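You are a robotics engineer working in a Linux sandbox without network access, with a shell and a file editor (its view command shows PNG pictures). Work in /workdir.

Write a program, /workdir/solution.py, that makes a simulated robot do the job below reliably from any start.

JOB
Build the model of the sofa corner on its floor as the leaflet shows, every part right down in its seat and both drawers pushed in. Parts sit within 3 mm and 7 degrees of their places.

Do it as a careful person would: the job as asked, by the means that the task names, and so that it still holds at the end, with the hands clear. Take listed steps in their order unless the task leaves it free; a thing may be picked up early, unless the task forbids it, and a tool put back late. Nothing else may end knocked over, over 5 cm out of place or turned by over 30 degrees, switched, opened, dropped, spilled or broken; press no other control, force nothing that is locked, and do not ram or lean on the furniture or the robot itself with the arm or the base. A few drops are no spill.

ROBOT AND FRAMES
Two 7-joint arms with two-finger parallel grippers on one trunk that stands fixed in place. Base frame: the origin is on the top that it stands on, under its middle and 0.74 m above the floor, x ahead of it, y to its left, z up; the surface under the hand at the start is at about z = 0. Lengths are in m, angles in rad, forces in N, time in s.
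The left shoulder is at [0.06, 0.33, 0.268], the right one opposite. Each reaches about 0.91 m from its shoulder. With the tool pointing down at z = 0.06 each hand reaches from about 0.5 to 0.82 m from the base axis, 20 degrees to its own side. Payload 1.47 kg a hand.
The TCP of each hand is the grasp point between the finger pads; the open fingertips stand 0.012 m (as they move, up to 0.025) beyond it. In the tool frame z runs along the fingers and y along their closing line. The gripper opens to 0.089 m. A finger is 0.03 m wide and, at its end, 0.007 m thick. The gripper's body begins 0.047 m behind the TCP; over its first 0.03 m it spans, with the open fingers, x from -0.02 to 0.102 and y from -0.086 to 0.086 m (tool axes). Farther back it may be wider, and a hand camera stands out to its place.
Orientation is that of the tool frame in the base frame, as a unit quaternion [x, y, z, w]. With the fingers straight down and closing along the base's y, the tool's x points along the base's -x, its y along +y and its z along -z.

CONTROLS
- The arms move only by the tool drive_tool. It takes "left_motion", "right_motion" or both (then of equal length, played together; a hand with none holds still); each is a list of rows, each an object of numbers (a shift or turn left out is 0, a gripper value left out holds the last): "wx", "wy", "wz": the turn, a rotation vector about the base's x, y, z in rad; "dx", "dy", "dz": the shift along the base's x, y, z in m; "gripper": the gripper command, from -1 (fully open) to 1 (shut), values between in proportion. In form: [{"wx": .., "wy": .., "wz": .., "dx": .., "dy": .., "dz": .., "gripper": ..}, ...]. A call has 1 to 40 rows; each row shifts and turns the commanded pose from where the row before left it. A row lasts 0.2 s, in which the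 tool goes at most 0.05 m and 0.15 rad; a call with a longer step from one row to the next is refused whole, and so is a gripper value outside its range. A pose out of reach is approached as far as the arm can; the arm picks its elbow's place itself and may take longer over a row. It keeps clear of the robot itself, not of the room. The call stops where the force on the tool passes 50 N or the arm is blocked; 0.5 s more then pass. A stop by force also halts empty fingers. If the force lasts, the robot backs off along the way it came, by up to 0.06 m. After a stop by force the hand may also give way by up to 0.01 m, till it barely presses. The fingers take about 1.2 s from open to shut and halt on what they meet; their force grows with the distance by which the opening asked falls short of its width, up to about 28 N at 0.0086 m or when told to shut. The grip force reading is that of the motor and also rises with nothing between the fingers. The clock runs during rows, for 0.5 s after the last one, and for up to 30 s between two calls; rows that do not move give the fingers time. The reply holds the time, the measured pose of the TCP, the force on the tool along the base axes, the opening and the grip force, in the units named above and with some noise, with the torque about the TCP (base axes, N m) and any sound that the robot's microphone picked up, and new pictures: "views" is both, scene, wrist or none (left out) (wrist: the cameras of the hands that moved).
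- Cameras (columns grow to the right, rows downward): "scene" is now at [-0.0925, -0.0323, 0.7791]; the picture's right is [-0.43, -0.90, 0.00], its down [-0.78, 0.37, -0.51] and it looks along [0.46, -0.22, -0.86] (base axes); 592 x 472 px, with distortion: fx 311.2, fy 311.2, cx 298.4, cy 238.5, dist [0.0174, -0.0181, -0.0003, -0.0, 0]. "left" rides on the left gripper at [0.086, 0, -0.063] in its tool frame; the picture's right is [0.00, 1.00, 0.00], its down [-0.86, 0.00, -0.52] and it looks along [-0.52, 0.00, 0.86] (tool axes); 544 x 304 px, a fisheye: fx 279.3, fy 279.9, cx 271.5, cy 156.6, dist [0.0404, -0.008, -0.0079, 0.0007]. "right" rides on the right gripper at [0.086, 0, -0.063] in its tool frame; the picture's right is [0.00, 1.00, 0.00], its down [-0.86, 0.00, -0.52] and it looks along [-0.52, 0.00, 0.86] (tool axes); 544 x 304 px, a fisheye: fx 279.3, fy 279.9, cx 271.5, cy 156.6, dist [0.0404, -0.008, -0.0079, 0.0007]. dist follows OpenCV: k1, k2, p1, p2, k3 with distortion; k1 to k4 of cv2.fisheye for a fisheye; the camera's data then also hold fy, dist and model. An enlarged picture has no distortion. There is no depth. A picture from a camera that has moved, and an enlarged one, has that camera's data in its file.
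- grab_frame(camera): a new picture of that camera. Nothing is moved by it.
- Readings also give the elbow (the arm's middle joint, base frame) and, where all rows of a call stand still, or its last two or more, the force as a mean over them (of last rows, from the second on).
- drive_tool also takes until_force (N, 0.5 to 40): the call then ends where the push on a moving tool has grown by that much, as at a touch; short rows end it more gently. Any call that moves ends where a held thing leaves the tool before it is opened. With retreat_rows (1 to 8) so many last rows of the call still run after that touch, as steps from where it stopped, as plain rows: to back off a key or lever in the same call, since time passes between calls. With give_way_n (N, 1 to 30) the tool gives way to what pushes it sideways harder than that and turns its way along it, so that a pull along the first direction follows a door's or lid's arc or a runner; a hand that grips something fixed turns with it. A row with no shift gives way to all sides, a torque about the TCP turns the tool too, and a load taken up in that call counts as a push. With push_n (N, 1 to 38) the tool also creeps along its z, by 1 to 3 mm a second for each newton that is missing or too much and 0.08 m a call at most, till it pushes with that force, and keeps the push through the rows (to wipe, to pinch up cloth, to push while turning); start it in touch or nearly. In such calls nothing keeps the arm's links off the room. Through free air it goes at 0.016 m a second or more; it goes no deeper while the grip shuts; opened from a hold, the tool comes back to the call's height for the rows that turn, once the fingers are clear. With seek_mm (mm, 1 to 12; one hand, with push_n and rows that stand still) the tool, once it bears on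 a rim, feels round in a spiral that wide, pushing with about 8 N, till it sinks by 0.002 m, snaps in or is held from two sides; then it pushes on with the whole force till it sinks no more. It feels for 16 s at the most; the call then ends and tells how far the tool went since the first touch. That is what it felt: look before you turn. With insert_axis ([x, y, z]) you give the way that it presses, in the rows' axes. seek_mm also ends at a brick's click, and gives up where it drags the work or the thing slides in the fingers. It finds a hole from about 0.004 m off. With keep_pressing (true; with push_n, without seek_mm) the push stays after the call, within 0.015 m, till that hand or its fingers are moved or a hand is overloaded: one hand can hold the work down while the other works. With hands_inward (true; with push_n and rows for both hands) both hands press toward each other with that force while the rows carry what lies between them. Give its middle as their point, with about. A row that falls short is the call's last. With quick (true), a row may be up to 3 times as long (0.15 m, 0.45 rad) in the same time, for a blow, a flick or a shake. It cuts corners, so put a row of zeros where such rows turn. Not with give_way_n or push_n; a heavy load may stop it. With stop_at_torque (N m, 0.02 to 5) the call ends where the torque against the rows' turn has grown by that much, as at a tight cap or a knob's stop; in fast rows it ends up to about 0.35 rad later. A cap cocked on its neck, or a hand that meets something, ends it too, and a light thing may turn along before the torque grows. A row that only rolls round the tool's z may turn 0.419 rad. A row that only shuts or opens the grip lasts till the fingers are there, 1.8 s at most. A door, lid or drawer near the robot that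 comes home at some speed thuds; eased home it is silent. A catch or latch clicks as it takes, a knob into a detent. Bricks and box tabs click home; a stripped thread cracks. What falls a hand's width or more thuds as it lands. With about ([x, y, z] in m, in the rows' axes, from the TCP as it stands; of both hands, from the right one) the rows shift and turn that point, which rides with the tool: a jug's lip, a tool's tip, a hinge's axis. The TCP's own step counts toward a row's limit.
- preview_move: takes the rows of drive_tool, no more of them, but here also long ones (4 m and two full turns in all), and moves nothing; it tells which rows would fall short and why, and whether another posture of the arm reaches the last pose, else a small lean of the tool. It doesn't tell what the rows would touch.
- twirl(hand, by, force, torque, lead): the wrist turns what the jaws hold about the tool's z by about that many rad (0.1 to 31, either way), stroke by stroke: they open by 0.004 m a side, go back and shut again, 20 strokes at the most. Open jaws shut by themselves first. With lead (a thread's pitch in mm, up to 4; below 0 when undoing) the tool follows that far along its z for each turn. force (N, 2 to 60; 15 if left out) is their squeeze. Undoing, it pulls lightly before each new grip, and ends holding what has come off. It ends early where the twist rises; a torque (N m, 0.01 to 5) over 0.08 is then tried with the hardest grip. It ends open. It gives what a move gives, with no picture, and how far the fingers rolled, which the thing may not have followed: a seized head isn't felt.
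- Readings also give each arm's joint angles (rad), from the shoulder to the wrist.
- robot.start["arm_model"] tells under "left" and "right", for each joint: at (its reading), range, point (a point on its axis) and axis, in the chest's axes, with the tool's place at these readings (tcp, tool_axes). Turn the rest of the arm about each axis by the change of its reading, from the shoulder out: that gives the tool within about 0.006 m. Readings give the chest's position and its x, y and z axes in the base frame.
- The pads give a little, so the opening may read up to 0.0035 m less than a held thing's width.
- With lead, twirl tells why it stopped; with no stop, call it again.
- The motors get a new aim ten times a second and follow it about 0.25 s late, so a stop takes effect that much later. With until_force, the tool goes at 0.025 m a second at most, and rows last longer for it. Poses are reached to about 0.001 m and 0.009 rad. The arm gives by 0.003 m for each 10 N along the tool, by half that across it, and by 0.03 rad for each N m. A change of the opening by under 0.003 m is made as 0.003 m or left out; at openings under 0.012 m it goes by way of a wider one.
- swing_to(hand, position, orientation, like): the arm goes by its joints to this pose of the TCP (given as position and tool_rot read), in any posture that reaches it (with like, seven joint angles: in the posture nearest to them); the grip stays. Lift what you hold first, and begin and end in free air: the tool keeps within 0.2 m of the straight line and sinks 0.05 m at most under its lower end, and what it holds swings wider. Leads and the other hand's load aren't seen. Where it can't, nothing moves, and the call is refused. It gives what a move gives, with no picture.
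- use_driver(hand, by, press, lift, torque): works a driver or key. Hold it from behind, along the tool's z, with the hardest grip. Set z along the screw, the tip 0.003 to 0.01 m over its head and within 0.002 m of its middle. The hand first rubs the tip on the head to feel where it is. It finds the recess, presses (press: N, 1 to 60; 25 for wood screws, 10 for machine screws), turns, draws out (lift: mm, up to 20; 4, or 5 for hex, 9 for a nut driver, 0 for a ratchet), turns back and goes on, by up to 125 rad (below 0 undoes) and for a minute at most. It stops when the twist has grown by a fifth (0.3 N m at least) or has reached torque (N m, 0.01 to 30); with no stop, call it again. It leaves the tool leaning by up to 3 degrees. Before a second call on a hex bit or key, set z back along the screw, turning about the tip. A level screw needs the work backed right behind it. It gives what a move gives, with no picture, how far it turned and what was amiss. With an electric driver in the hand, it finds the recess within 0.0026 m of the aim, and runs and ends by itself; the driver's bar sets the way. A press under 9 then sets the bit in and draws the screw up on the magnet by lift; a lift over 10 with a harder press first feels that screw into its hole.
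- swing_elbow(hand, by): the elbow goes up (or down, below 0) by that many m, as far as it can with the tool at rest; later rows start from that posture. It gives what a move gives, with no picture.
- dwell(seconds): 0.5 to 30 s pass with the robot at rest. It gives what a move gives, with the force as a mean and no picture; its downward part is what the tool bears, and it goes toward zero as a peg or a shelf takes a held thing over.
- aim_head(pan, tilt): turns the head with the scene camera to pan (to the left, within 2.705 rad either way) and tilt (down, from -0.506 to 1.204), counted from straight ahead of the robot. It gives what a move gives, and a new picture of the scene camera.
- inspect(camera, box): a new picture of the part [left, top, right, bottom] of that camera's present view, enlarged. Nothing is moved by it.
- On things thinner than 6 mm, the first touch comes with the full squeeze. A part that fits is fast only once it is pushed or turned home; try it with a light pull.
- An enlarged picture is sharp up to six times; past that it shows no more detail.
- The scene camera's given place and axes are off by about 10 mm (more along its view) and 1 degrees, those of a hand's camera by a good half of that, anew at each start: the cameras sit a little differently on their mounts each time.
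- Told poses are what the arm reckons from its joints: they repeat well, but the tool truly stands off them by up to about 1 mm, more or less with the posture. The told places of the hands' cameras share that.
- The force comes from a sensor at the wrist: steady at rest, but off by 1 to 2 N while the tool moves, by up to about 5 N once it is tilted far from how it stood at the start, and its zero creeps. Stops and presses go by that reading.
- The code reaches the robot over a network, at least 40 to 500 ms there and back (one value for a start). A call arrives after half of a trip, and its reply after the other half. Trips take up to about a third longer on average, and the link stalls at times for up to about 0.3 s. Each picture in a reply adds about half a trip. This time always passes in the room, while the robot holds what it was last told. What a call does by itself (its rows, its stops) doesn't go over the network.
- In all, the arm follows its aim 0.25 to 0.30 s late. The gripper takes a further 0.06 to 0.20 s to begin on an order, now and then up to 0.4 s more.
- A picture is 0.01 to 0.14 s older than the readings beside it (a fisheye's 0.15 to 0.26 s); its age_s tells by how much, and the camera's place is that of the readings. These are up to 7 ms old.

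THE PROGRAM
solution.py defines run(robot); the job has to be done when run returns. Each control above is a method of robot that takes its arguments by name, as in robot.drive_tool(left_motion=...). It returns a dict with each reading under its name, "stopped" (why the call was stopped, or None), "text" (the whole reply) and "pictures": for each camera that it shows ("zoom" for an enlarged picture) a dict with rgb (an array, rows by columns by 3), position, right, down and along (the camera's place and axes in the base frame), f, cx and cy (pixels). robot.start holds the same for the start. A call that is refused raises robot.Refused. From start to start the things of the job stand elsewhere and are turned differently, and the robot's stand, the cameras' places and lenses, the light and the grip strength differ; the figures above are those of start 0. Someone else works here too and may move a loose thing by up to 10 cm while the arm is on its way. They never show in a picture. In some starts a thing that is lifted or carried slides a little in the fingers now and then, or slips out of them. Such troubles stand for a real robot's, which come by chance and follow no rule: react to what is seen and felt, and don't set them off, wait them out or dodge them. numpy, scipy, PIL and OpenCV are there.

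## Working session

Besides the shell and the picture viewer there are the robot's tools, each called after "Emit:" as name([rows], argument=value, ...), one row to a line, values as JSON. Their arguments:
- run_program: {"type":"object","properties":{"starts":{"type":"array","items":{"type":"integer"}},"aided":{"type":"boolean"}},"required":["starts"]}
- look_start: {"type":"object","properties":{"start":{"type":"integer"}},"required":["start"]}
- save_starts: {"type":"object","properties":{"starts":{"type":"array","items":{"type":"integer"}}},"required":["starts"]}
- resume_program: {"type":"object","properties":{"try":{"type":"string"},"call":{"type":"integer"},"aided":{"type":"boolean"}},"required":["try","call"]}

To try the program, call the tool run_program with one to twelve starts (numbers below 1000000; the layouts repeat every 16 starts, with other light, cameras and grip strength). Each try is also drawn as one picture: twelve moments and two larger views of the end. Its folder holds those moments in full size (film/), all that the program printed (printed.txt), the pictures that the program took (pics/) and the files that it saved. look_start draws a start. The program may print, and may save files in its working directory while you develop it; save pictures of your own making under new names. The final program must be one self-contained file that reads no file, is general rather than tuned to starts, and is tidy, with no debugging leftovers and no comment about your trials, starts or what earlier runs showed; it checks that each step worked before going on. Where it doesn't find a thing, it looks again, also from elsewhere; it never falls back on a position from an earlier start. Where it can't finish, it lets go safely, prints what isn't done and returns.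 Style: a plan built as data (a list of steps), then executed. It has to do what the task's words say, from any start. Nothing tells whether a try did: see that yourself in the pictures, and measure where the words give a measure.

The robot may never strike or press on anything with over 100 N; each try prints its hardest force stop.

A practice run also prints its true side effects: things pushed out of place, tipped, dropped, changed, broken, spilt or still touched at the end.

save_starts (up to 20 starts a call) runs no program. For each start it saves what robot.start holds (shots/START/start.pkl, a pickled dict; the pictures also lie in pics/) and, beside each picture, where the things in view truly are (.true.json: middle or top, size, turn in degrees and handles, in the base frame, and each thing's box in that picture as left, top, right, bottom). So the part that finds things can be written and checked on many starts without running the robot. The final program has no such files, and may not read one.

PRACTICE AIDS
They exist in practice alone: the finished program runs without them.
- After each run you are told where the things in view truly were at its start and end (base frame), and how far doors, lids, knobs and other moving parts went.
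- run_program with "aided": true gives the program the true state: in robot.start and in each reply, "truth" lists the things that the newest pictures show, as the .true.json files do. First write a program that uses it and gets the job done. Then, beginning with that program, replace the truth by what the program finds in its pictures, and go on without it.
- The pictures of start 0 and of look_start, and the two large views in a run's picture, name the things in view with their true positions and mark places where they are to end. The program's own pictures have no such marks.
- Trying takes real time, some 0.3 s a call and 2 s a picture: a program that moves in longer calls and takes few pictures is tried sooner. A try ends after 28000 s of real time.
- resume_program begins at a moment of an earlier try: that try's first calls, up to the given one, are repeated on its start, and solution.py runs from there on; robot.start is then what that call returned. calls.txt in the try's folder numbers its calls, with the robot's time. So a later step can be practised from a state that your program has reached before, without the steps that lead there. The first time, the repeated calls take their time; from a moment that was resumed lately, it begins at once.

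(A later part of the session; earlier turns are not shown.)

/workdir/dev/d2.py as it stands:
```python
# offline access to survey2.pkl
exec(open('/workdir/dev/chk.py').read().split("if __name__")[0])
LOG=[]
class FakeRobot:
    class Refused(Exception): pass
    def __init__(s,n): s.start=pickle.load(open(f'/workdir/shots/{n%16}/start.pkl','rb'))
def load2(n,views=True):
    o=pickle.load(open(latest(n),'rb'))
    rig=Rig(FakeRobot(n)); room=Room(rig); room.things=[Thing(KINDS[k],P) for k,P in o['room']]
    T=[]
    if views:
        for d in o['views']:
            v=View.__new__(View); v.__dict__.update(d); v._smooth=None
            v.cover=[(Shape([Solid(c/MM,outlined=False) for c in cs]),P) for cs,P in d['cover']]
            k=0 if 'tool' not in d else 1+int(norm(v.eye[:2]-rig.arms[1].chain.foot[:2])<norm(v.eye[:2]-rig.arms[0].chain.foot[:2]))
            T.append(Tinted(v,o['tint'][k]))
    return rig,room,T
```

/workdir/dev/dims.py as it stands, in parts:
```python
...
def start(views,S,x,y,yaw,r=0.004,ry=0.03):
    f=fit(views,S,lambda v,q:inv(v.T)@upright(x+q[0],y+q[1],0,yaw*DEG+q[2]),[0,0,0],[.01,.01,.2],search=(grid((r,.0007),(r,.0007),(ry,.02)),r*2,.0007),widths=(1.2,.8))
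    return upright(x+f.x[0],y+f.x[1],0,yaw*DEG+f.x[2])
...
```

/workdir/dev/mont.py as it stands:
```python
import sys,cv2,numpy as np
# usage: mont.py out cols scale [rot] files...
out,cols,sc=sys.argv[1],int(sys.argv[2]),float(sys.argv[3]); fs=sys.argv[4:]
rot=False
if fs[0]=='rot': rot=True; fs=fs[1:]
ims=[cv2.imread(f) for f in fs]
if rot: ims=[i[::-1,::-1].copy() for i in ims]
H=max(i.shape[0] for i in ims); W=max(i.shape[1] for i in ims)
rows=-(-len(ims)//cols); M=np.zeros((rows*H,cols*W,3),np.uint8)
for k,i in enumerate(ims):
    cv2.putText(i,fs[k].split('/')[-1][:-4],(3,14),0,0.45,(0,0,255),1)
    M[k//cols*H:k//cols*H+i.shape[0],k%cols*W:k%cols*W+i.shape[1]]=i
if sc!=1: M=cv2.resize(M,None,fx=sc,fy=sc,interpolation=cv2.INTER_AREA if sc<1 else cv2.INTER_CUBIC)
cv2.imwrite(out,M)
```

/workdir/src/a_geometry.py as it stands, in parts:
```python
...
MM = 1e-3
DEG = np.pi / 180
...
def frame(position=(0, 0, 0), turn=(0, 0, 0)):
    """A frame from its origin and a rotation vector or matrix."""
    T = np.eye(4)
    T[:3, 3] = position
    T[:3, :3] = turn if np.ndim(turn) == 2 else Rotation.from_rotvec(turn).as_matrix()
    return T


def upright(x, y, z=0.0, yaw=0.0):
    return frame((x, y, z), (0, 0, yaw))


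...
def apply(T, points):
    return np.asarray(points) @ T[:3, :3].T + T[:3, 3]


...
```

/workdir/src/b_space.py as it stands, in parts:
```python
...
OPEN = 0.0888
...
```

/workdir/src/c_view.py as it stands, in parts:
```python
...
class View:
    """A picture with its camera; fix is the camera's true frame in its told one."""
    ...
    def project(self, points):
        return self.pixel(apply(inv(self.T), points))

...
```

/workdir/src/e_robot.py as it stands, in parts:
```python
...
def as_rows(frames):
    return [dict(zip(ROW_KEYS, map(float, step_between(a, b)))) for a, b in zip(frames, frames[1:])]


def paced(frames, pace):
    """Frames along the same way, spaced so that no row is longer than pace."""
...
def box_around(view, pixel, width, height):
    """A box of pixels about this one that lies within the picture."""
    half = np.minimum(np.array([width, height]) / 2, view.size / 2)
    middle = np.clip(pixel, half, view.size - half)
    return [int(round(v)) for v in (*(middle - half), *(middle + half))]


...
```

View /workdir/pics/m.png

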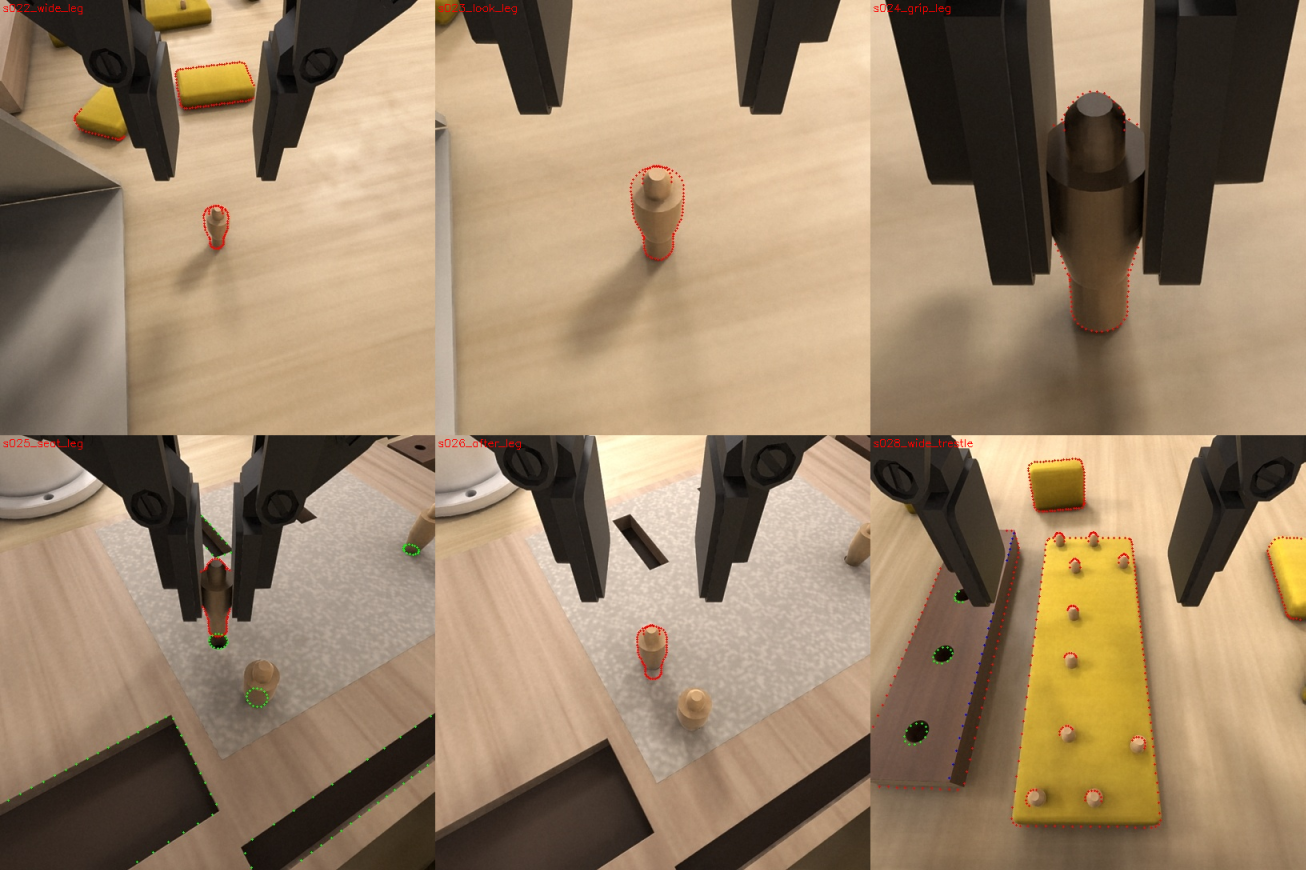

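```bash
cd /workdir && cp solution.py /tmp/sol_keep.py && cat > solution.py <<'E'
import cv2
def run(robot):
    p=robot.grab_frame(camera="scene")["pictures"]["scene"]["rgb"]
    cv2.imwrite("now.jpg",p[...,::-1]); print(robot.start["text"][:700])
E
rm -f pics/m.png; python dev/mont.py pics/m.png 3 0.8 runs/022_start4/s125_wide_vase.jpg runs/022_start4/s126_look_vase.jpg runs/022_start4/s127_again_vase.jpg; sed -n '/ 9[6-9][0-9]\.[0-9] s/p' runs/022_start4/calls.txt | head -20; cat src/b_space.py | sed -n 60,110p
```

```text
616 962.9 s drive_tool
617 964.3 s drive_tool
618 965.4 s drive_tool
619 966.8 s drive_tool
620 967.0 s inspect
621 969.7 s preview_move
622 971.2 s drive_tool
623 973.5 s swing_to
624 973.8 s preview_move
625 977.0 s drive_tool
626 977.2 s inspect
627 977.6 s inspect
628 978.0 s inspect
629 978.4 s preview_move
630 979.4 s drive_tool
631 982.1 s drive_tool
632 983.5 s drive_tool
633 983.8 s preview_move
634 985.8 s drive_tool
635 990.3 s swing_to
        apart = np.abs(dot(axes, (a[:, 0] - other[0])[:, None])) - np.abs(axes @ sides.transpose(0, 2, 1)).sum(2)
        apart = np.where(dot(axes, axes) > 0.5, apart, -far).max(1)
        gaps[near] = np.minimum(gaps[near], apart - a[:, 4, 0] - other[4, 0])
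    return gaps.reshape(blocks.shape[:-2]).min(-1)


# ---------------------------------------------------------------------------
# The hand and the arm
# ---------------------------------------------------------------------------

OPEN = 0.0888
DOWN = frame(turn=(0, np.pi, 0))


def fingertip(gap):
    """How far the fingertips stand beyond the TCP."""
    return np.sqrt(0.0575 ** 2 - (gap / 2 - 0.008) ** 2) - 0.0326


def finger_ranges(gap):
    inner, tip = gap / 2 / MM, fingertip(gap) / MM
    return [((-x, x), sorted((side * y0, side * y1)), z) for side in (-1, 1) for x, y0, y1, z in (
        (16, inner, inner + 7, (tip - 38, tip)),
        (8, inner + 7, inner + 14, (tip - 38, tip - 10)),
        (16, inner, inner + 28, (tip - 54, tip - 36)))]


def hand_blocks(gap):
    """Fingers, knuckles, body and camera in the tool frame."""
    return np.array([block(*ranges) for ranges in finger_ranges(gap)] + [
        block((-20, 20), span(gap / MM + 84), (-105, fingertip(gap) / MM - 54), 8),
        block((-40, 40), (-55, 55), (-160, -75), 25),
        block((-62, -30), (-25, 25), (-115, -72), 5),
        block((20, 104), (-24, 24), (-100, -47), 5)])


class Chain:
    """The joints of one arm. All methods take many postures at once."""

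    def __init__(self, model, chest):
        self.zero = np.array(model["at"])
        self.low, self.high = np.array(model["range"]).T
        self.points = apply(chest, model["point"])
        self.axes = unit(np.array(model["axis"]) @ chest[:3, :3].T)
        self.tool = chest @ frame(model["tcp"], Rotation.from_matrix(np.array(model["tool_axes"]).T).as_matrix())
        self.cross = np.cross(np.eye(3), self.axes[:, None])
        self.foot = self.points[0] * (1, 1, 0)
        self.sense = np.sign(self.axes[0, 2])

    def forward(self, q):
        """Tool frames, and the joints' points and axes."""
```

Emit:
resume_program(try="022_start0", call=227)

```text
start 0: the program ran to its end; ended at 348 s after 1 calls; force stops 0; side effects: model leg is still touched; picture: runs/023_start0/film.png
truly, at the start (base frame, m): model sofa leg middle [0.103, -0.178, 0.02], turned -41.0 degrees; model sofa leg middle [0.363, -0.011, 0.02], turned -155.0 degrees; model sofa leg middle [0.365, 0.296, 0.02], turned -65.0 degrees; model sofa leg middle [0.581, 0.06, 0.02], turned -95.0 degrees; model sofa base middle [0.294, 0.036, 0.012], turned -88.0 degrees; model seat pad middle [0.435, 0.094, 0.007], turned -94.0 degrees; model armrest middle [0.161, 0.176, 0.016], turned -69.0 degrees; model seat pad middle [0.44, 0.01, 0.007], turned -35.0 degrees; model armrest middle [0.265, 0.18, 0.016], turned -81.0 degrees; model sofa back middle [0.452, -0.23, 0.025], turned -90.0 degrees; model table trestle middle [0.134, -0.47, 0.025], turned -86.0 degrees; model table trestle middle [0.209, -0.496, 0.025], turned -58.0 degrees; model table top middle [0.13, -0.715, 0.005], turned -74.0 degrees; model lamp stand middle [0.374, -0.65, 0.056], turned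 41.0 degrees; model lampshade middle [0.143, -0.549, 0.014], turned 105.0 degrees; model sideboard middle [0.328, -0.55, 0.039], turned 128.0 degrees
truly, at the end (base frame, m): model sofa leg middle [0.357, -0.286, 0.04], turned -52.0 degrees; model sofa leg middle [0.324, -0.153, 0.04], turned -124.0 degrees; model sofa leg middle [0.356, -0.154, 0.04], turned -134.0 degrees; model sofa leg middle [0.323, -0.286, 0.058], turned -110.0 degrees; model sofa base middle [0.294, 0.036, 0.012], turned -88.0 degrees; model seat pad middle [0.435, 0.094, 0.007], turned -94.0 degrees; model armrest middle [0.161, 0.176, 0.016], turned -69.0 degrees; model seat pad middle [0.44, 0.01, 0.007], turned -35.0 degrees; model armrest middle [0.265, 0.18, 0.016], turned -81.0 degrees; model sofa back middle [0.452, -0.23, 0.025], turned -90.0 degrees; model table trestle middle [0.134, -0.47, 0.025], turned -86.0 degrees; model table trestle middle [0.209, -0.496, 0.025], turned -58.0 degrees; model table top middle [0.13, -0.715, 0.005], turned -74.0 degrees; model lamp stand middle [0.374, -0.65, 0.056], turned 41.0 degrees; model lampshade middle [0.143, -0.549, 0.014], turned 105.0 degrees; model sideboard middle [0.328, -0.55, 0.039], turned 128.0 degrees
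time_s: 348.1
left_position: [0.3189, -0.2832, 0.0814]
left_tool_rot: [0.966, -0.26, 0.002, 0.003]
left_ft_force: [0.4, 0.2, -0.2]
left_mean force: [0.57, -0.03, -0.38]
left_ft_torque: [-0.04, 0.06, -0.01]
left_finger_gap: 0.0128
left_grip_force: 27.5
left_joint angles: [1.051, 0.838, 0.185, 1.251, -0.157, 1.061, 0.724]
left_elbow: [0.177, 0.1059, 0.426]
right_position: [0.1368, -0.7732, 0.3337]
right_tool_rot: [0.765, -0.644, 0.001, 0.001]
right_ft_force: [-0.2, -0.3, -0.2]
right_mean force: [-0.23, -0.21, -0.23]
right_ft_torque: [0.04, -0.02, 0.0]
right_finger_gap: 0.0888
right_grip_force: 0.1
right_joint angles: [-1.433, -0.103, 0.031, 1.852, 0.003, 1.389, -0.003]
right_elbow: [0.065, -0.
```

View /workdir/pics/m.png

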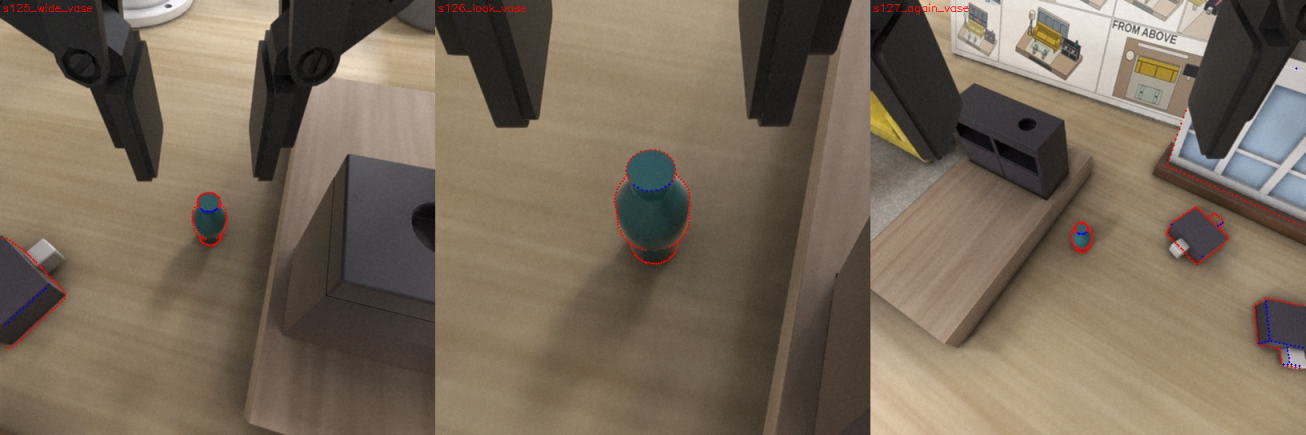

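```bash
cd /workdir && cat > solution.py <<'E'
import cv2
def run(robot):
    print(robot.start["stopped"], robot.start["right_position"], robot.start["right_tool_rot"], robot.start["right_ft_force"], robot.start["right_ft_torque"], robot.start["right_finger_gap"])
    robot.aim_head(pan=-0.3,tilt=1.04)
    p=robot.inspect(camera="scene",box=[200,120,400,280])["pictures"]["zoom"]["rgb"]
    cv2.imwrite("now.jpg",p[...,::-1])
E
cp runs/023_start0/now.jpg pics/now0.jpg
```

```text
(no output)
```

View /workdir/pics/now0.jpg

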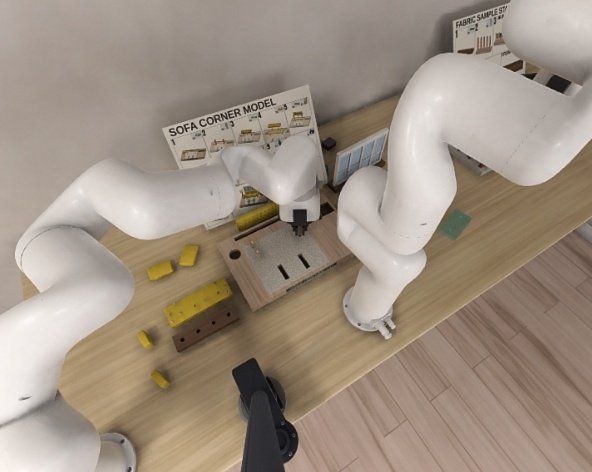

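Emit:
resume_program(try="022_start4", call=631)

```text
start 4: the program ran to its end; ended at 983 s after 2 calls; force stops 0; side effects: model sideboard is still touched; picture: runs/024_start4/film.png
truly, at the start (base frame, m): model sofa leg middle [0.425, 0.297, 0.02], turned 161.0 degrees; model sofa leg middle [0.332, 0.465, 0.02], turned -76.0 degrees; model sofa leg middle [0.435, 0.361, 0.02], turned -34.0 degrees; model sofa leg middle [0.161, 0.322, 0.02], turned -122.0 degrees; model sofa base middle [0.318, 0.351, 0.012], turned -103.0 degrees; model seat pad middle [0.206, 0.516, 0.007], turned 77.0 degrees; model armrest middle [0.29, 0.507, 0.016], turned 122.0 degrees; model seat pad middle [0.133, 0.204, 0.007], turned -151.0 degrees; model armrest middle [0.473, 0.117, 0.016], turned 160.0 degrees; model sofa back middle [0.508, 0.452, 0.025], turned 88.0 degrees; model table trestle middle [0.153, -0.095, 0.025], turned -75.0 degrees; model table trestle middle [0.208, -0.25, 0.025], turned -94.0 degrees; model table top middle [0.069, -0.144, 0.005], turned 99.0 degrees; model lamp stand middle [0.234, -0.205, 0.056], turned -166.0 degrees; model lampshade middle [0.361, -0.447, 0.014], turned -4.0 degrees; model sideboard middle [0.477, -0.032, 0.039], turned 89.0 degrees
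truly, at the end (base frame, m): model sofa leg middle [0.323, 0.014, 0.039], turned 140.0 degrees; model sofa leg middle [0.357, 0.014, 0.039], turned -151.0 degrees; model sofa leg middle [0.323, 0.146, 0.039], turned -56.0 degrees; model sofa leg middle [0.357, 0.146, 0.039], turned -138.0 degrees; model sofa base middle [0.341, 0.08, 0.064], turned -90.0 degrees; model seat pad middle [0.333, 0.113, 0.075], turned 90.0 degrees; model armrest middle [0.332, 0.005, 0.084], turned 90.0 degrees; model seat pad middle [0.332, 0.047, 0.075], turned 90.0 degrees; model armrest middle [0.333, 0.155, 0.084], turned 90.0 degrees; model sofa back middle [0.362, 0.08, 0.093], turned -90.0 degrees; model table trestle middle [0.246, 0.111, 0.045], turned -90.0 degrees; model table trestle middle [0.246, 0.047, 0.045], turned 90.0 degrees; model table top middle [0.247, 0.079, 0.067], turned 90.0 degrees; model lamp stand middle [0.309, 0.217, 0.037], turned -109.0 degrees; model lampshade middle [0.427, 0.298, 0.014], turned -180.0 degrees; model sideboard middle [0.366, -0.072, 0.059], turned -90.0 degrees
stopped in row 11 (right hand): the force on the tool changed by as much as was asked; the commanded pose now lies on the row's line, as far along as the tool got [0.3329, -0.1684, 0.0461] [0.991, 0.131, 0.003, -0.001] [-1.1, 0.4, -0.5] [-0.05, -0.2, -0.02] 0.0363
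```

```bash
cd /workdir && cat > dev/x8.py <<'E'
def say(*a): pass
def run(robot):
    class R:
        pass
    rd=[robot.start]
    def tool():
        r=rd[0]; return frame(r["right_position"],Rotation.from_quat(r["right_tool_rot"]).as_matrix())
    def go(T,pace=0.04,g=None,**o):
        rows=as_rows(paced([tool(),T],pace))+[{}]
        if g is not None: rows[0]={**rows[0],"gripper":1-2*g/OPEN}
        rd[0]=robot.drive_tool(right_motion=rows[:40],**o); return rd[0]["stopped"]
    def P(x,y,z,yaw=0): return frame((x*MM,y*MM,z*MM),(upright(0,0,0,yaw)@frame(turn=(np.pi,0,0)))[:3,:3])
    go(P(333,-175,110),g=0); go(P(333,-175,110),g=0)
    go(P(372,-180,110),g=0); go(P(372,-180,34)); go(P(220,-170,34),0.015); go(P(220,-200,34))
    for X in (271,301,322,344):
        for z in (28,38,46,52):
            go(P(X,-200,z)); s=go(P(X,-140,z),0.002,until_force=2.0); p=tool()[:3,3]/MM
            print(f"x {346-p[0]:.0f}..{386-p[0]:.0f} z {p[2]-97.4:.0f} y {-122-p[1]:.1f}",bool(s))
            go(P(X,-200,z))
    for g in (0.012,0.036,0.06):
      for z in (28,38,48,58,68):
        X=366
        go(P(X,-225,z),g=g); go(P(X,-225,z),g=g); s=go(P(X,-146,z),0.0025,until_force=2.0); p=tool()[:3,3]/MM
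        print(f"g {rd[0]['right_finger_gap']*1e3:.0f} z {p[2]-97.4:.0f} y {-122-p[1]:.1f}",bool(s))
        go(P(X,-225,z))
    for z in (28,48):
        go(P(300,-225,z),g=0.036); go(P(300,-170,z)); s=go(P(350,-170,z),0.002,until_force=2.0); p=tool()[:3,3]/MM
        print(f"knuckle x {346-p[0]:.1f} z {p[2]-97.4:.0f}",bool(s)); go(P(300,-170,z))
E
cat src/a_geometry.py src/b_space.py src/c_view.py src/d_parts.py src/e_robot.py dev/x8.py > solution.py
```

```text
(no output)
```

Emit:
resume_program(try="022_start4", call=631)

```text
start 4: the program ran to its end; ended at 1257 s after 122 calls; force stops 0; side effects: none; picture: runs/025_start4/film.png
truly, at the start (base frame, m): model sofa leg middle [0.425, 0.297, 0.02], turned 161.0 degrees; model sofa leg middle [0.332, 0.465, 0.02], turned -76.0 degrees; model sofa leg middle [0.435, 0.361, 0.02], turned -34.0 degrees; model sofa leg middle [0.161, 0.322, 0.02], turned -122.0 degrees; model sofa base middle [0.318, 0.351, 0.012], turned -103.0 degrees; model seat pad middle [0.206, 0.516, 0.007], turned 77.0 degrees; model armrest middle [0.29, 0.507, 0.016], turned 122.0 degrees; model seat pad middle [0.133, 0.204, 0.007], turned -151.0 degrees; model armrest middle [0.473, 0.117, 0.016], turned 160.0 degrees; model sofa back middle [0.508, 0.452, 0.025], turned 88.0 degrees; model table trestle middle [0.153, -0.095, 0.025], turned -75.0 degrees; model table trestle middle [0.208, -0.25, 0.025], turned -94.0 degrees; model table top middle [0.069, -0.144, 0.005], turned 99.0 degrees; model lamp stand middle [0.234, -0.205, 0.056], turned -166.0 degrees; model lampshade middle [0.361, -0.447, 0.014], turned -4.0 degrees; model sideboard middle [0.477, -0.032, 0.039], turned 89.0 degrees
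truly, at the end (base frame, m): model sofa base middle [0.341, 0.08, 0.064], turned -90.0 degrees; model seat pad middle [0.333, 0.113, 0.075], turned 90.0 degrees; model armrest middle [0.332, 0.005, 0.084], turned 90.0 degrees; model seat pad middle [0.332, 0.047, 0.075], turned 90.0 degrees; model armrest middle [0.333, 0.155, 0.084], turned 90.0 degrees; model sofa back middle [0.362, 0.08, 0.093], turned -90.0 degrees; model table trestle middle [0.246, 0.111, 0.045], turned -90.0 degrees; model table trestle middle [0.246, 0.047, 0.045], turned 90.0 degrees; model table top middle [0.247, 0.079, 0.067], turned 90.0 degrees; model lamp stand middle [0.309, 0.217, 0.037], turned -109.0 degrees; model lampshade middle [0.427, 0.298, 0.014], turned -180.0 degrees; model sideboard middle [0.366, -0.071, 0.059], turned -90.0 degrees; model drawer middle [0.399, -0.274, 0.01], turned -73.0 degrees; model drawer middle [0.347, -0.361, 0.01], turned -71.0 degrees; model vase middle [0.298, -0.139, 0.009], turned 89.0 degrees; model window middle [0.488, -0.303, 0.074], turned -92.0 degrees
x 75..115 z -70 y 21.3 True
x 76..116 z -59 y 21.3 True
x 75..115 z -52 y 21.2 True
x 75..115 z -46 y 16.5 False
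x 46..86 z -70 y 45.8 True
x 44..84 z -59 y 32.4 True
x 45..85 z -52 y 21.1 True
x 45..85 z -46 y 17.4 False
x 23..63 z -69 y 47.4 True
x 24..64 z -60 y 46.2 True
x 24..64 z -51 y 43.0 True
x 24..64 z -45 y 18.6 False
x 1..41 z -69 y 50.8 True
x 2..42 z -59 y 50.6 True
x 2..42 z -51 y 50.7 True
x 2..42 z -45 y 50.9 True
g 12 z -70 y 57.3 True
g 12 z -59 y 57.2 True
g 12 z -50 y 57.6 True
g 12 z -39 y 55.5 True
g 12 z -29 y 33.4 True
g 36 z -69 y 67.1 True
g 36 z -60 y 67.2 True
g 36 z -50 y 67.3 True
g 36 z -40 y 60.6 True
g 36 z -29 y 44.6 True
g 60 z -69 y 76.1 True
g 60 z -60 y 76.0 True
g 60 z -49 y 72.8 True
g 60 z -39 y 62.5 True
g 60 z -29 y 52.9 True
knuckle x 41.5 z -69 True
knuckle x 7.6 z -49 True
```

```bash
cd /workdir && cat > dev/x8.py <<'E'
def say(*a): pass
def run(robot):
    import pickle
    rd=[robot.start]
    def tool():
        r=rd[0]; return frame(r["right_position"],Rotation.from_quat(r["right_tool_rot"]).as_matrix())
    def go(T,pace=0.04,g=None,**o):
        rows=as_rows(paced([tool(),T],pace))+[{}]
        if g is not None: rows[0]={**rows[0],"gripper":1-2*g/OPEN}
        rd[0]=robot.drive_tool(right_motion=rows[:40],**o); return rd[0]["stopped"]
    def grip(g): rd[0]=robot.drive_tool(right_motion=[{"gripper":1-2*g/OPEN}])
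    def P(x,y,z,yaw=0): return frame((x*MM,y*MM,z*MM),(upright(0,0,0,yaw*DEG)@frame(turn=(np.pi,0,0)))[:3,:3])
    go(P(333,-169,140,15)); go(P(333,-169,140,-90)); go(P(333,-169,40,-90),0.01); grip(0); go(P(333,-169,80,-90)); go(P(330,-470,80,-90)); go(P(330,-470,40,-90),0.01); grip(0.04)
    go(P(330,-470,140,-90)); go(P(300,-220,140,0)); grip(0)
    for yaw,x0s in ((0,(10,17,24,31,38,46)),(180,(10,24,38,-50,-57,-64,-71))):
        go(P(330,-220,140,yaw*0.6)); go(P(330,-220,140,yaw))
        for x0 in x0s:
            X=346-x0 if yaw==0 else 386+x0
            if X>400: continue
            out=[]
            for z in (28,36,42,47,53):
                go(P(X,-190,z,yaw)); s=go(P(X,-146,z,yaw),0.002,until_force=2.0); p=tool()[:3,3]/MM
                out.append(f"z{p[2]-97.4:.0f}:{-122-p[1]:.1f}{'' if s else '-'}")
                go(P(X,-190,z,yaw))
            print(yaw,f"x {x0}..{x0+40}",*out)
    go(P(330,-220,140,180)); grip(0.036)
    robot.aim_head(pan=-0.3,tilt=1.0)
    for k,(yaw,tilt) in enumerate(((180,0),(120,0.6),(180,0.8),(240,0.6))):
        T=P(330,-60,330,yaw); T=frame(T[:3,3],Rotation.from_rotvec((0,tilt,0)).as_matrix()@T[:3,:3]); go(P(330,-100,330,yaw)); go(T)
        v=View(robot.grab_frame(camera="scene")["pictures"]["scene"]); c=v.project(apply(tool(),(0.02,0,-0.06)))
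        pic=robot.inspect(camera="scene",box=box_around(v,c,150,120))["pictures"]["zoom"]; v=View(pic); im=pic["rgb"][...,::-1].copy()
        cv2.imwrite(f"h{k}.jpg",im)
E
cat src/a_geometry.py src/b_space.py src/c_view.py src/d_parts.py src/e_robot.py dev/x8.py > solution.py
```

```text
(no output)
```

Emit:
resume_program(try="022_start4", call=631)

```text
start 4: the program ran to its end; ended at 1426 s after 199 calls; force stops 0; side effects: none; picture: runs/026_start4/film.png
truly, at the start (base frame, m): model sofa leg middle [0.425, 0.297, 0.02], turned 161.0 degrees; model sofa leg middle [0.332, 0.465, 0.02], turned -76.0 degrees; model sofa leg middle [0.435, 0.361, 0.02], turned -34.0 degrees; model sofa leg middle [0.161, 0.322, 0.02], turned -122.0 degrees; model sofa base middle [0.318, 0.351, 0.012], turned -103.0 degrees; model seat pad middle [0.206, 0.516, 0.007], turned 77.0 degrees; model armrest middle [0.29, 0.507, 0.016], turned 122.0 degrees; model seat pad middle [0.133, 0.204, 0.007], turned -151.0 degrees; model armrest middle [0.473, 0.117, 0.016], turned 160.0 degrees; model sofa back middle [0.508, 0.452, 0.025], turned 88.0 degrees; model table trestle middle [0.153, -0.095, 0.025], turned -75.0 degrees; model table trestle middle [0.208, -0.25, 0.025], turned -94.0 degrees; model table top middle [0.069, -0.144, 0.005], turned 99.0 degrees; model lamp stand middle [0.234, -0.205, 0.056], turned -166.0 degrees; model lampshade middle [0.361, -0.447, 0.014], turned -4.0 degrees; model sideboard middle [0.477, -0.032, 0.039], turned 89.0 degrees
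truly, at the end (base frame, m): model sofa base middle [0.341, 0.08, 0.064], turned -90.0 degrees; model seat pad middle [0.333, 0.113, 0.075], turned 90.0 degrees; model armrest middle [0.332, 0.005, 0.084], turned 90.0 degrees; model seat pad middle [0.332, 0.047, 0.075], turned 90.0 degrees; model armrest middle [0.333, 0.155, 0.084], turned 90.0 degrees; model sofa back middle [0.362, 0.08, 0.093], turned -90.0 degrees; model table trestle middle [0.246, 0.111, 0.045], turned -90.0 degrees; model table trestle middle [0.246, 0.047, 0.045], turned 90.0 degrees; model table top middle [0.247, 0.079, 0.067], turned 90.0 degrees; model lamp stand middle [0.309, 0.217, 0.037], turned -109.0 degrees; model lampshade middle [0.427, 0.298, 0.014], turned -180.0 degrees; model sideboard middle [0.366, -0.072, 0.059], turned -90.0 degrees; model drawer middle [0.391, -0.261, 0.01], turned -114.0 degrees; model drawer middle [0.347, -0.361, 0.01], turned -71.0 degrees; model vase middle [0.331, -0.471, 0.019], turned 135.0 degrees; model window middle [0.471, -0.303, 0.076], turned -92.0 degrees
0 x 10..50 z-69:49.4 z-62:48.5 z-56:47.3 z-50:43.0 z-45:27.0
0 x 17..57 z-70:49.1 z-62:48.4 z-55:47.7 z-51:44.3 z-45:24.7-
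0 x 24..64 z-69:47.4 z-62:46.1 z-56:45.2 z-50:39.7 z-45:23.8-
0 x 31..71 z-69:23.6- z-62:24.3- z-55:24.2- z-50:24.3- z-45:24.9-
0 x 38..78 z-70:24.2- z-62:24.1- z-56:24.8- z-51:23.5- z-45:24.6-
0 x 46..86 z-70:24.4- z-61:24.1- z-56:24.2- z-51:24.1- z-44:25.0-
180 x 10..50 z-70:49.8 z-62:49.0 z-55:48.7 z-51:43.2 z-44:24.7-
180 x -50..-10 z-70:48.9 z-62:48.8 z-55:46.3 z-50:41.5 z-45:27.4
180 x -57..-17 z-69:46.4 z-61:45.4 z-56:43.8 z-50:39.2 z-44:22.5-
180 x -64..-24 z-70:22.4- z-62:24.3- z-56:24.1- z-50:24.5- z-45:24.0-
180 x -71..-31 z-70:24.0- z-62:24.8- z-56:24.7- z-50:24.0- z-44:23.8-
```

```bash
cd /workdir && for s in 0 2 4 9; do echo "--- $s"; grep -n "faint\|WOULD\|TROUBLE" runs/022_start$s/log.txt | grep -v "vase" | cut -c1-160 | head -40; done; cat dev/p1.py; sed -n 1,60p src/b_space.py
```

```text
--- 0
52:faint leg rack [220.  44.   8.] [0.13]
73:faint leg rack [220.  44.   8.] [0.16]
--- 2
68:faint leg rack [220.  45.   8.] [0.14]
201:faint sideboard [ 343. -513.   39.] [-0.04]
202:WOULD RAISE sideboard True
204:TROUBLE the sideboard is not where it was seen
--- 4
29:TROUBLE the left hand can't deliver the leg that way
82:faint leg rack [223. 346.   8.] [-0.03]
83:WOULD RAISE leg rack False
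86:TROUBLE the base slipped out of the fingers
91:faint leg rack [223. 346.   8.] [-0.03]
92:WOULD RAISE leg rack False
115:TROUBLE the right hand can't take the pad that way
120:TROUBLE the right hand can't take the pad that way
--- 9
65:faint leg rack [220.  45.   8.] [0.17]
89:TROUBLE the pad could not be gripped
95:TROUBLE the pad is not where it was seen
102:TROUBLE the pad slipped out of the fingers
217:TROUBLE the sideboard slipped out of the fingers
224:TROUBLE the sideboard slipped out of the fingers
# offline planning of the whole job
exec(open('/workdir/dev/d2.py').read())
def setup(n):
    rig=Rig(FakeRobot(n)); room=Room(rig); room.things=[Thing(KINDS[k],P) for k,P in pickle.load(open(f'/workdir/dev/set/room{n}.pkl','rb'))]
    room.add_wall(room.of(LEAFLET)[0]); room.fence()
    for a in rig.arms: a.table_tint=0
    mv=Mover(rig,room); return rig,room,mv,Planner(room,mv)
def tilt(T):
    return np.copysign(np.arccos(np.clip(-T[2,2],-1,1)),T[2,0])/DEG
def desc(c):
    return f'{c.arm.name[0].upper()} w{c.width*1e3:.0f} t{tilt(c.grasp):.0f}/{tilt(c.landing@c.hold):.0f} m{(c.opening-c.width)*500:.0f}/{(c.release-c.width)*500:.0f} h{apply(c.hold,(0,0,fingertip(c.width))).__mul__(1e3).round().astype(int).tolist()} so{norm(c.standoff)*1e3:.0f}'
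if __name__=='__main__':
  verbose='v' in sys.argv
  for n in [int(a) for a in sys.argv[1:] if a!='v']:
    rig,room,mv,pl=setup(n); placed=[]; t0=time.time(); out=[]
    for st in PLAN:
        car=room.of(st.carrier)[0]; t1=time.time()
        tg=Target(car.pose@frame(np.array(st.seat)*MM),st.kind.turns,car.pose[:3,:3]@np.array(st.travel)*MM)
        cands=[t for t in room.of(st.kind) if t not in placed]; c=None; how=''
        for th in cands:
            c=pl.carry(th,tg)
            if c: break
        if not c:
            for th in cands:
                d=pl.detour(th,tg)
                if d: how=f"DETOUR {th.middle[:2].round(2)} {desc(d)} to {d.landing[:2,3].round(2)} "; th.pose=d.landing; c=pl.carry(th,tg); break
        if not c: how=f'FAIL {th.middle[:2].round(3)}'; th.pose=tg.pose
        else: how+=desc(c); th.pose=c.landing
        placed.append(th)
        odd=not c or 'DETOUR' in how or ' t0/0 m9' not in how.replace('-0','0')
        if verbose or odd: print('  ',n,st.name,how,f'{time.time()-t1:.1f}s')
    print(n,'done',round(time.time()-t0),'s')


# ---------------------------------------------------------------------------
# Room taken up by things: blocks with round edges, each a 5 x 3 array of
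# middle, three half sides and radius
# ---------------------------------------------------------------------------

def block(x, y, z, radius=0.0):
    """A block over the ranges x, y and z (mm)."""
    low, high = np.sort([x, y, z], axis=1).T * MM
    return np.vstack([(low + high) / 2, np.diag((high - low) / 2 - radius * MM), [radius * MM, 0, 0]])


def capsule(a, b, radius):
    a, b = np.broadcast_arrays(np.asarray(a, float), b)
    return np.stack([(a + b) / 2, (b - a) / 2, 0 * a, 0 * a, 0 * a + (radius, 0, 0)], -2)


def carried(T, blocks):
    """The blocks at one frame, or at each of many."""
    moved = np.asarray(blocks) @ np.swapaxes(T[..., None, :3, :3], -1, -2)
    moved[..., 0, :] += T[..., None, :3, 3]
    moved[..., 4, :] = np.asarray(blocks)[..., 4, :]
    return moved


def as_cover(blocks):
    """The blocks as things that hide what lies behind them: (shape, pose) pairs."""
    signs = np.array(list(itertools.product(BOTH, repeat=3)))
    ball = unit(np.array([v for v in itertools.product((-1, 0, 1), repeat=3) if any(v)], float))
    clouds = [(b[0] + signs @ b[1:4])[:, None] + 1.05 * b[4, 0] * ball for b in blocks]
    return [(Shape([Solid(np.unique(cloud.reshape(-1, 3) / MM, axis=0), outlined=False)]), np.eye(4)) for cloud in clouds]


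def nearest(blocks, points):
    """The points of the blocks' cores that are nearest to these."""
    middle, sides = blocks[..., 0, :], blocks[..., 1:4, :]
    share = np.einsum("...ij,...j->...i", sides, points - middle) / (dot(sides, sides) + 1e-12)
    return middle + np.einsum("...i,...ij->...j", np.clip(share, -1, 1), sides)


def clearance(blocks, others, far=0.03):
    """For each set of blocks the least gap to the others, up to far; below 0 where they meet."""
    flat = blocks.reshape(-1, 5, 3)
    gaps = np.full(len(flat), far)
    extent = np.abs(flat[:, 1:4]).sum(1) + flat[:, 4, :1] + far
    low, high = (flat[:, 0] - extent).T.copy(), (flat[:, 0] + extent).T.copy()
    for other in others:
        size = np.abs(other[1:4]).sum(0) + other[4, 0]
        near = np.flatnonzero((low < (other[0] + size)[:, None]).all(0) & (high > (other[0] - size)[:, None]).all(0))
        if not len(near):
            continue
        a = flat[near]
        here = a[:, 0]
        for _ in range(4):
            there = nearest(other, here)
            here = nearest(a, there)
        sides = np.concatenate([a[:, 1:4], np.broadcast_to(other[1:4], (len(a), 3, 3))], 1)
        axes = unit(np.concatenate([sides, (here - there)[:, None]], 1).round(7))
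        apart = np.abs(dot(axes, (a[:, 0] - other[0])[:, None])) - np.abs(axes @ sides.transpose(0, 2, 1)).sum(2)
```

```bash
cd /workdir && sed -n 22,36p runs/022_start4/log.txt | cut -c1-200; echo ...; sed -n 79,128p runs/022_start4/log.txt | cut -c1-200; echo; echo START9; sed -n 84,112p runs/022_start9/log.txt | cut -c1-200; sed -n 210,238p runs/022_start9/log.txt | cut -c1-200
```

```text
== rear left leg t 200.10 324
carry L from [162. 322.  20.] w13 t-30/-30 m9/9 h[0, -6, 25] so18
leaflet [-1.11 -0.88  0.  ] 0.93 1.00 1.23 rival [-1.11 -0.88  0.  ] 0.93 1.23
look leg [ 0.9  -0.44  0.  ] 0.00 0.80 1.00
grip 13.20 13.00 [ 0.03 -0.37 -0.02] -0.00 0.77 0.80
held leg still [-0.01 -0.    0.2  -1.16 -0.08  0.24] 0.79 moved [ -0.    -0.03   0.98  -1.95 -39.7    0.25] 0.79
set down [ 0.34  0.16  0.03 -1.29 -3.57  1.35]
TROUBLE the left hand can't deliver the leg that way
== rear left leg t 256.60 347
carry L from [163. 322.  20.] w13 t-30/-30 m9/9 h[0, -6, 25] so18
leaflet [-1.1 -0.9  0. ] 0.93 1.00 1.23 rival [-1.1 -0.9  0. ] 0.93 1.23
look leg [0.73 0.49 0.  ] 0.00 0.83 1.00
grip 12.90 13.00 [ 0.54  0.06 -0.31] 0.00 0.76 0.67
held leg still [-0.03  0.11 -0.02 -0.17 -0.27 -0.26] 0.59 moved [  -0.05   -0.06    1.52    0.45 -103.39    0.27] 0.90
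floor [-0.22 -0.5   0.01  0.87 -0.19  0.01] [0.23 0.23 0.19] 0.87 0.44
...
== sofa base t 404.90 427
carry L from [319. 352.  12.] w58 t0/0 m9/9 h[0, 0, 3] so15
leaflet [-1.07 -0.87  0.  ] 0.93 1.00 1.22 rival [-1.07 -0.87  0.  ] 0.93 1.22
faint leg rack [223. 346.   8.] [-0.03]
WOULD RAISE leg rack False
look base [-1.25 -0.76  0.  ] -0.06 0.98 1.00
grip 58.10 57.80 [-0.02  0.15 -0.  ] 0.02 0.99 0.52
TROUBLE the base slipped out of the fingers
found base [317.7  351.35  11.9 ] [0. 0. 1.] -101.99 ([0.85, 0.84, 0.83], 0.95)
== sofa base t 466.50 465
carry L from [318. 351.  12.] w58 t0/0 m9/9 h[0, 0, 3] so15
leaflet [-1.09 -0.88 -0.  ] 0.93 1.00 1.22 rival [-1.09 -0.88 -0.  ] 0.93 1.22
faint leg rack [223. 346.   8.] [-0.03]
WOULD RAISE leg rack False
look base [-0.2   0.06  0.  ] 0.02 0.97 1.00
grip 58.10 57.80 [-0.13  0.05  0.  ] -0.18 0.98 0.57
held base still [-0.03  0.01  0.12 -0.12 -1.05  0.74] 0.99 moved [-0.07  0.01  0.19 -0.2  -1.51  0.84] 0.99
floor [-0.18 -0.29 -0.3   0.17 -0.27 -0.03] [0.3  0.14 0.22] 0.93 0.20
insert True short 0.02 off [ 0.38 -0.01  0.02  0.13  2.99 -2.06] [0.  0.6 0.8]
floor [-0.17 -0.07 -0.35  0.57 -0.49 -0.39] [0.13 0.11 0.19] 0.92 0.46
after [ 0.48  0.47  0.16  0.99 -1.79 -2.22] 0.98 1.00
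== left seat pad t 515.10 482
carry L from [207. 517.   7.] w41 t-0/-0 m9/9 h[-4, 0, 7] so16
leaflet [-1.1  -0.99  0.  ] 0.93 1.00 1.23 rival [-1.1  -0.99  0.  ] 0.93 1.23
look pad [-0.65 -0.79 -0.  ] -0.62 0.99 1.00
grip 40.90 40.80 [0.25 0.2  0.  ] -0.01 0.99 0.84
held pad still [ 0.18 -0.16  0.07 -0.17 -1.33 -0.62] 0.94 moved [ 0.11 -0.18  0.39 -0.23 -9.56 -1.28] 0.94
floor [-0.21  0.12 -0.35  0.57 -0.47 -0.79] [0.25 0.13 0.21] 0.95 0.30
carrier [ 0.48  0.36  0.03 -0.03 -0.02 -1.07] [0.26 0.13 0.28] 0.98 0.30
insert True short 0.28 off [0.68 0.35 0.28 1.49 0.29 3.56] [0.2 0.6 0.3]
floor [-0.47  0.01 -0.36  0.82 -0.58 -0.83] [0.2  0.12 0.23] 0.91 0.34
after [ -0.56  -1.28   0.66  -2.62 -11.43  -0.14] 0.95 1.00
== right seat pad t 549.00 498
carry R from [134. 205.   7.] w41 t15/15 m9/9 h[8, 0, 8] so20
leaflet [-1.5  -0.37  0.  ] 0.95 0.75 0.95 rival [-1.5  -0.37  0.  ] 0.95 0.95
look pad [-1.38 -0.98  0.  ] -0.00 0.99 1.00
TROUBLE the right hand can't take the pad that way
== right seat pad t 562.70 506
carry R from [132. 204.   7.] w41 t-15/-15 m9/9 h[8, 0, 8] so20
leaflet [-1.57 -0.43  0.  ] 0.95 0.75 0.96 rival [-1.57 -0.43  0.  ] 0.95 0.96
look pad [-0.23  0.52  0.  ] -0.05 0.99 1.00
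TROUBLE the right hand can't take the pad that way
== right seat pad t 577.60 513
carry R from [132. 205.   7.] w41 t-30/-30 m9/9 h[11, 0, 11] so20
leaflet [-1.59 -0.51 -0.  ] 0.95 0.78 1.00 rival [-1.59 -0.51 -0.  ] 0.95 1.00
look pad [-0.42 -0.35  0.  ] -0.05 0.99 1.00
grip 40.90 40.80 [-0.23  0.5   0.13] 0.07 0.96 0.95
held pad still [ 0.03 -0.01  0.03 -0.09 -0.75  0.02] 0.34 moved [  0.     0.04   5.48  -1.71 -13.94  -2.  ] 0.87
floor [-0.36 -1.64 -0.03  0.22  0.69 -0.9 ] [0.35 0.18 0.21] 0.94 0.27
carrier [-0.01  0.75 -0.01 -0.01  0.11 -3.4 ] [1.5  0.17 0.27] 0.97 0.20

START9
== right seat pad t 406.10 416
carry R from [437. 246.   7.] w41 t0/0 m9/9 h[4, 0, 7] so20
leaflet [  4.58 -11.38   0.  ] 0.96 0.64 0.83 rival [  4.58 -11.38   0.  ] 0.96 0.83
look pad [ 0.71 -1.27  0.  ] -0.07 0.99 1.00
grip 0.00 40.80 [-1.46 -4.42 -0.  ] 2.43 0.13 0.54
TROUBLE the pad could not be gripped
found pad [423.73 315.13  20.8 ] [-0.03  0.99  0.11] 35.50 ([0.73, 0.49, 0.42], 0.59)
== right seat pad t 465.00 445
detour L from [424. 315.  21.] w64 t54/-30 m9/9 h[0, -2, 11] so10
leaflet [ 5.   -8.92 -0.  ] 0.99 1.00 1.37 rival [ 5.   -8.92 -0.  ] 0.99 1.37
look pad [4.63 3.14 0.  ] -0.14 0.44 1.00
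TROUBLE the pad is not where it was seen
found pad [416.82 324.11   6.95] [0. 0. 1.] 36.80 ([0.88, 0.88, 0.88], 0.99)
== right seat pad t 516.30 470
carry L from [417. 324.   7.] w41 t0/0 m9/9 h[-4, 0, 7] so20
leaflet [ 4.99 -8.87 -0.  ] 0.99 1.00 1.37 rival [ 4.99 -8.87 -0.  ] 0.99 1.37
look pad [-0.07  0.09  0.  ] -0.08 0.99 1.00
grip 41.30 40.80 [ 0.12 -0.21 -0.  ] 0.12 0.99 0.81
TROUBLE the pad slipped out of the fingers
found pad [468.8  209.21   6.95] [0. 0. 1.] 5.09 ([0.86, 0.88, 0.87], 0.99)
== right seat pad t 572.10 498
carry L from [469. 209.   7.] w41 t0/0 m9/9 h[-4, 0, 7] so20
look pad [ 0.05 -0.52 -0.  ] 0.12 0.99 1.00
grip 40.80 40.80 [-0.17 -0.06 -0.  ] 0.07 0.99 0.70
held pad still [ 0.15 -0.13 -0.21  0.28 -3.44  0.38] 0.95 moved [ 0.32 -0.16 -0.29  0.46 -8.52  1.44] 0.95
floor [-0.59  0.28 -0.23 -0.2   0.07  1.6 ] [0.13 0.12 0.17] 0.95 0.36
carrier [ 0.   -0.49 -0.08 -0.03  0.11  0.2 ] [0.14 0.18 0.26] 0.96 0.41
insert False short 0.04 off [ 0.36 -0.95  0.04  0.84 -6.49 -0.6 ] [-0.4  1.1  4.7]
floor [-0.71  0.03 -0.51  0.22  0.44  1.67] [0.13 0.11 0.18] 0.94 0.43
after [ 0.37  0.57 -0.21  3.27  2.5   0.  ] 0.89 1.00
== sideboard t 895.20 672
carry R from [ 390. -512.   39.] w40 t-15/-15 m5/9 h[-36, 0, 63] so18
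leaflet [ 4.95 -8.71  0.  ] 0.98 0.94 1.28 rival [ 4.95 -8.71  0.  ] 0.98 1.28
look sideboard [-0.25 -0.98 -0.  ] -0.24 0.99 1.00
look window [-5.09  0.15  0.  ] -2.40 0.78 0.35
grip 40.00 40.00 [-0.19 -0.25  0.05] 0.08 0.96 0.83
TROUBLE the sideboard slipped out of the fingers
found sideboard [ 389.51 -513.68   38.7 ] [0. 0. 1.] -88.20 ([0.62, 0.67, 0.47], 0.94)
== sideboard t 944.70 711
carry R from [ 390. -514.   39.] w40 t15/15 m9/9 h[-40, 0, 55] so18
leaflet [ 5.01 -8.88  0.  ] 0.98 1.00 1.36 rival [ 5.01 -8.88  0.  ] 0.98 1.36
look sideboard [-0.41 -0.72  0.  ] 0.08 0.94 1.00
grip 40.00 40.00 [0.96 0.57 0.25] 0.29 0.73 0.88
TROUBLE the sideboard slipped out of the fingers
found sideboard [ 389.38 -510.91   38.7 ] [0. 0. 1.] -88.74 ([0.66, 0.63, 0.46], 0.94)
== sideboard t 1010.00 749
carry R from [ 389. -511.   39.] w40 t15/15 m9/9 h[-35, 0, 61] so18
leaflet [ 4.99 -8.88  0.  ] 0.98 1.00 1.37 rival [ 4.99 -8.88  0.  ] 0.98 1.37
look sideboard [-0.3  -0.74  0.  ] 0.04 0.92 1.00
look window [ 3.86 -1.92 -0.  ] 2.34 0.60 0.26
grip 40.00 40.00 [0.26 0.14 0.07] 0.10 0.70 0.84
held sideboard still [ 0.14  0.03  0.29  0.02 -4.53  1.33] 0.86 moved [ 0.21  0.06  0.35 -0.6  -9.02  1.43] 0.84
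floor [-0.13 -0.49  0.03  0.02 -0.05 -0.47] [0.19 0.36 0.5 ] 0.91 0.11
insert True short -0.41 off [ 0.3  -0.11 -0.41  0.58 -0.98 -3.63] [-0.2 -0.4  0.8]
floor [-0.11 -0.16 -0.2  -0.06  0.23 -1.  ] [0.16 0.21 0.47] 0.90 0.23
after [-0.29 -0.25 -0.94 -1.58  6.73 -3.57] 0.99 1.00
== vase t 1050.70 768
carry R from [ 317. -520.   18.] w19 t-0/-0 m9/9 h[0, 0, 14] so15
```

```bash
cd /workdir && cat dev/d2.py; nproc
```

```text
# offline access to survey2.pkl
exec(open('/workdir/dev/chk.py').read().split("if __name__")[0])
LOG=[]
class FakeRobot:
    class Refused(Exception): pass
    def __init__(s,n): s.start=pickle.load(open(f'/workdir/shots/{n%16}/start.pkl','rb'))
def load2(n,views=True):
    o=pickle.load(open(latest(n),'rb'))
    rig=Rig(FakeRobot(n)); room=Room(rig); room.things=[Thing(KINDS[k],P) for k,P in o['room']]
    T=[]
    if views:
        for d in o['views']:
            v=View.__new__(View); v.__dict__.update(d); v._smooth=None
            v.cover=[(Shape([Solid(c/MM,outlined=False) for c in cs]),P) for cs,P in d['cover']]
            k=0 if 'tool' not in d else 1+int(norm(v.eye[:2]-rig.arms[1].chain.foot[:2])<norm(v.eye[:2]-rig.arms[0].chain.foot[:2]))
            T.append(Tinted(v,o['tint'][k]))
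    return rig,room,T
2
```

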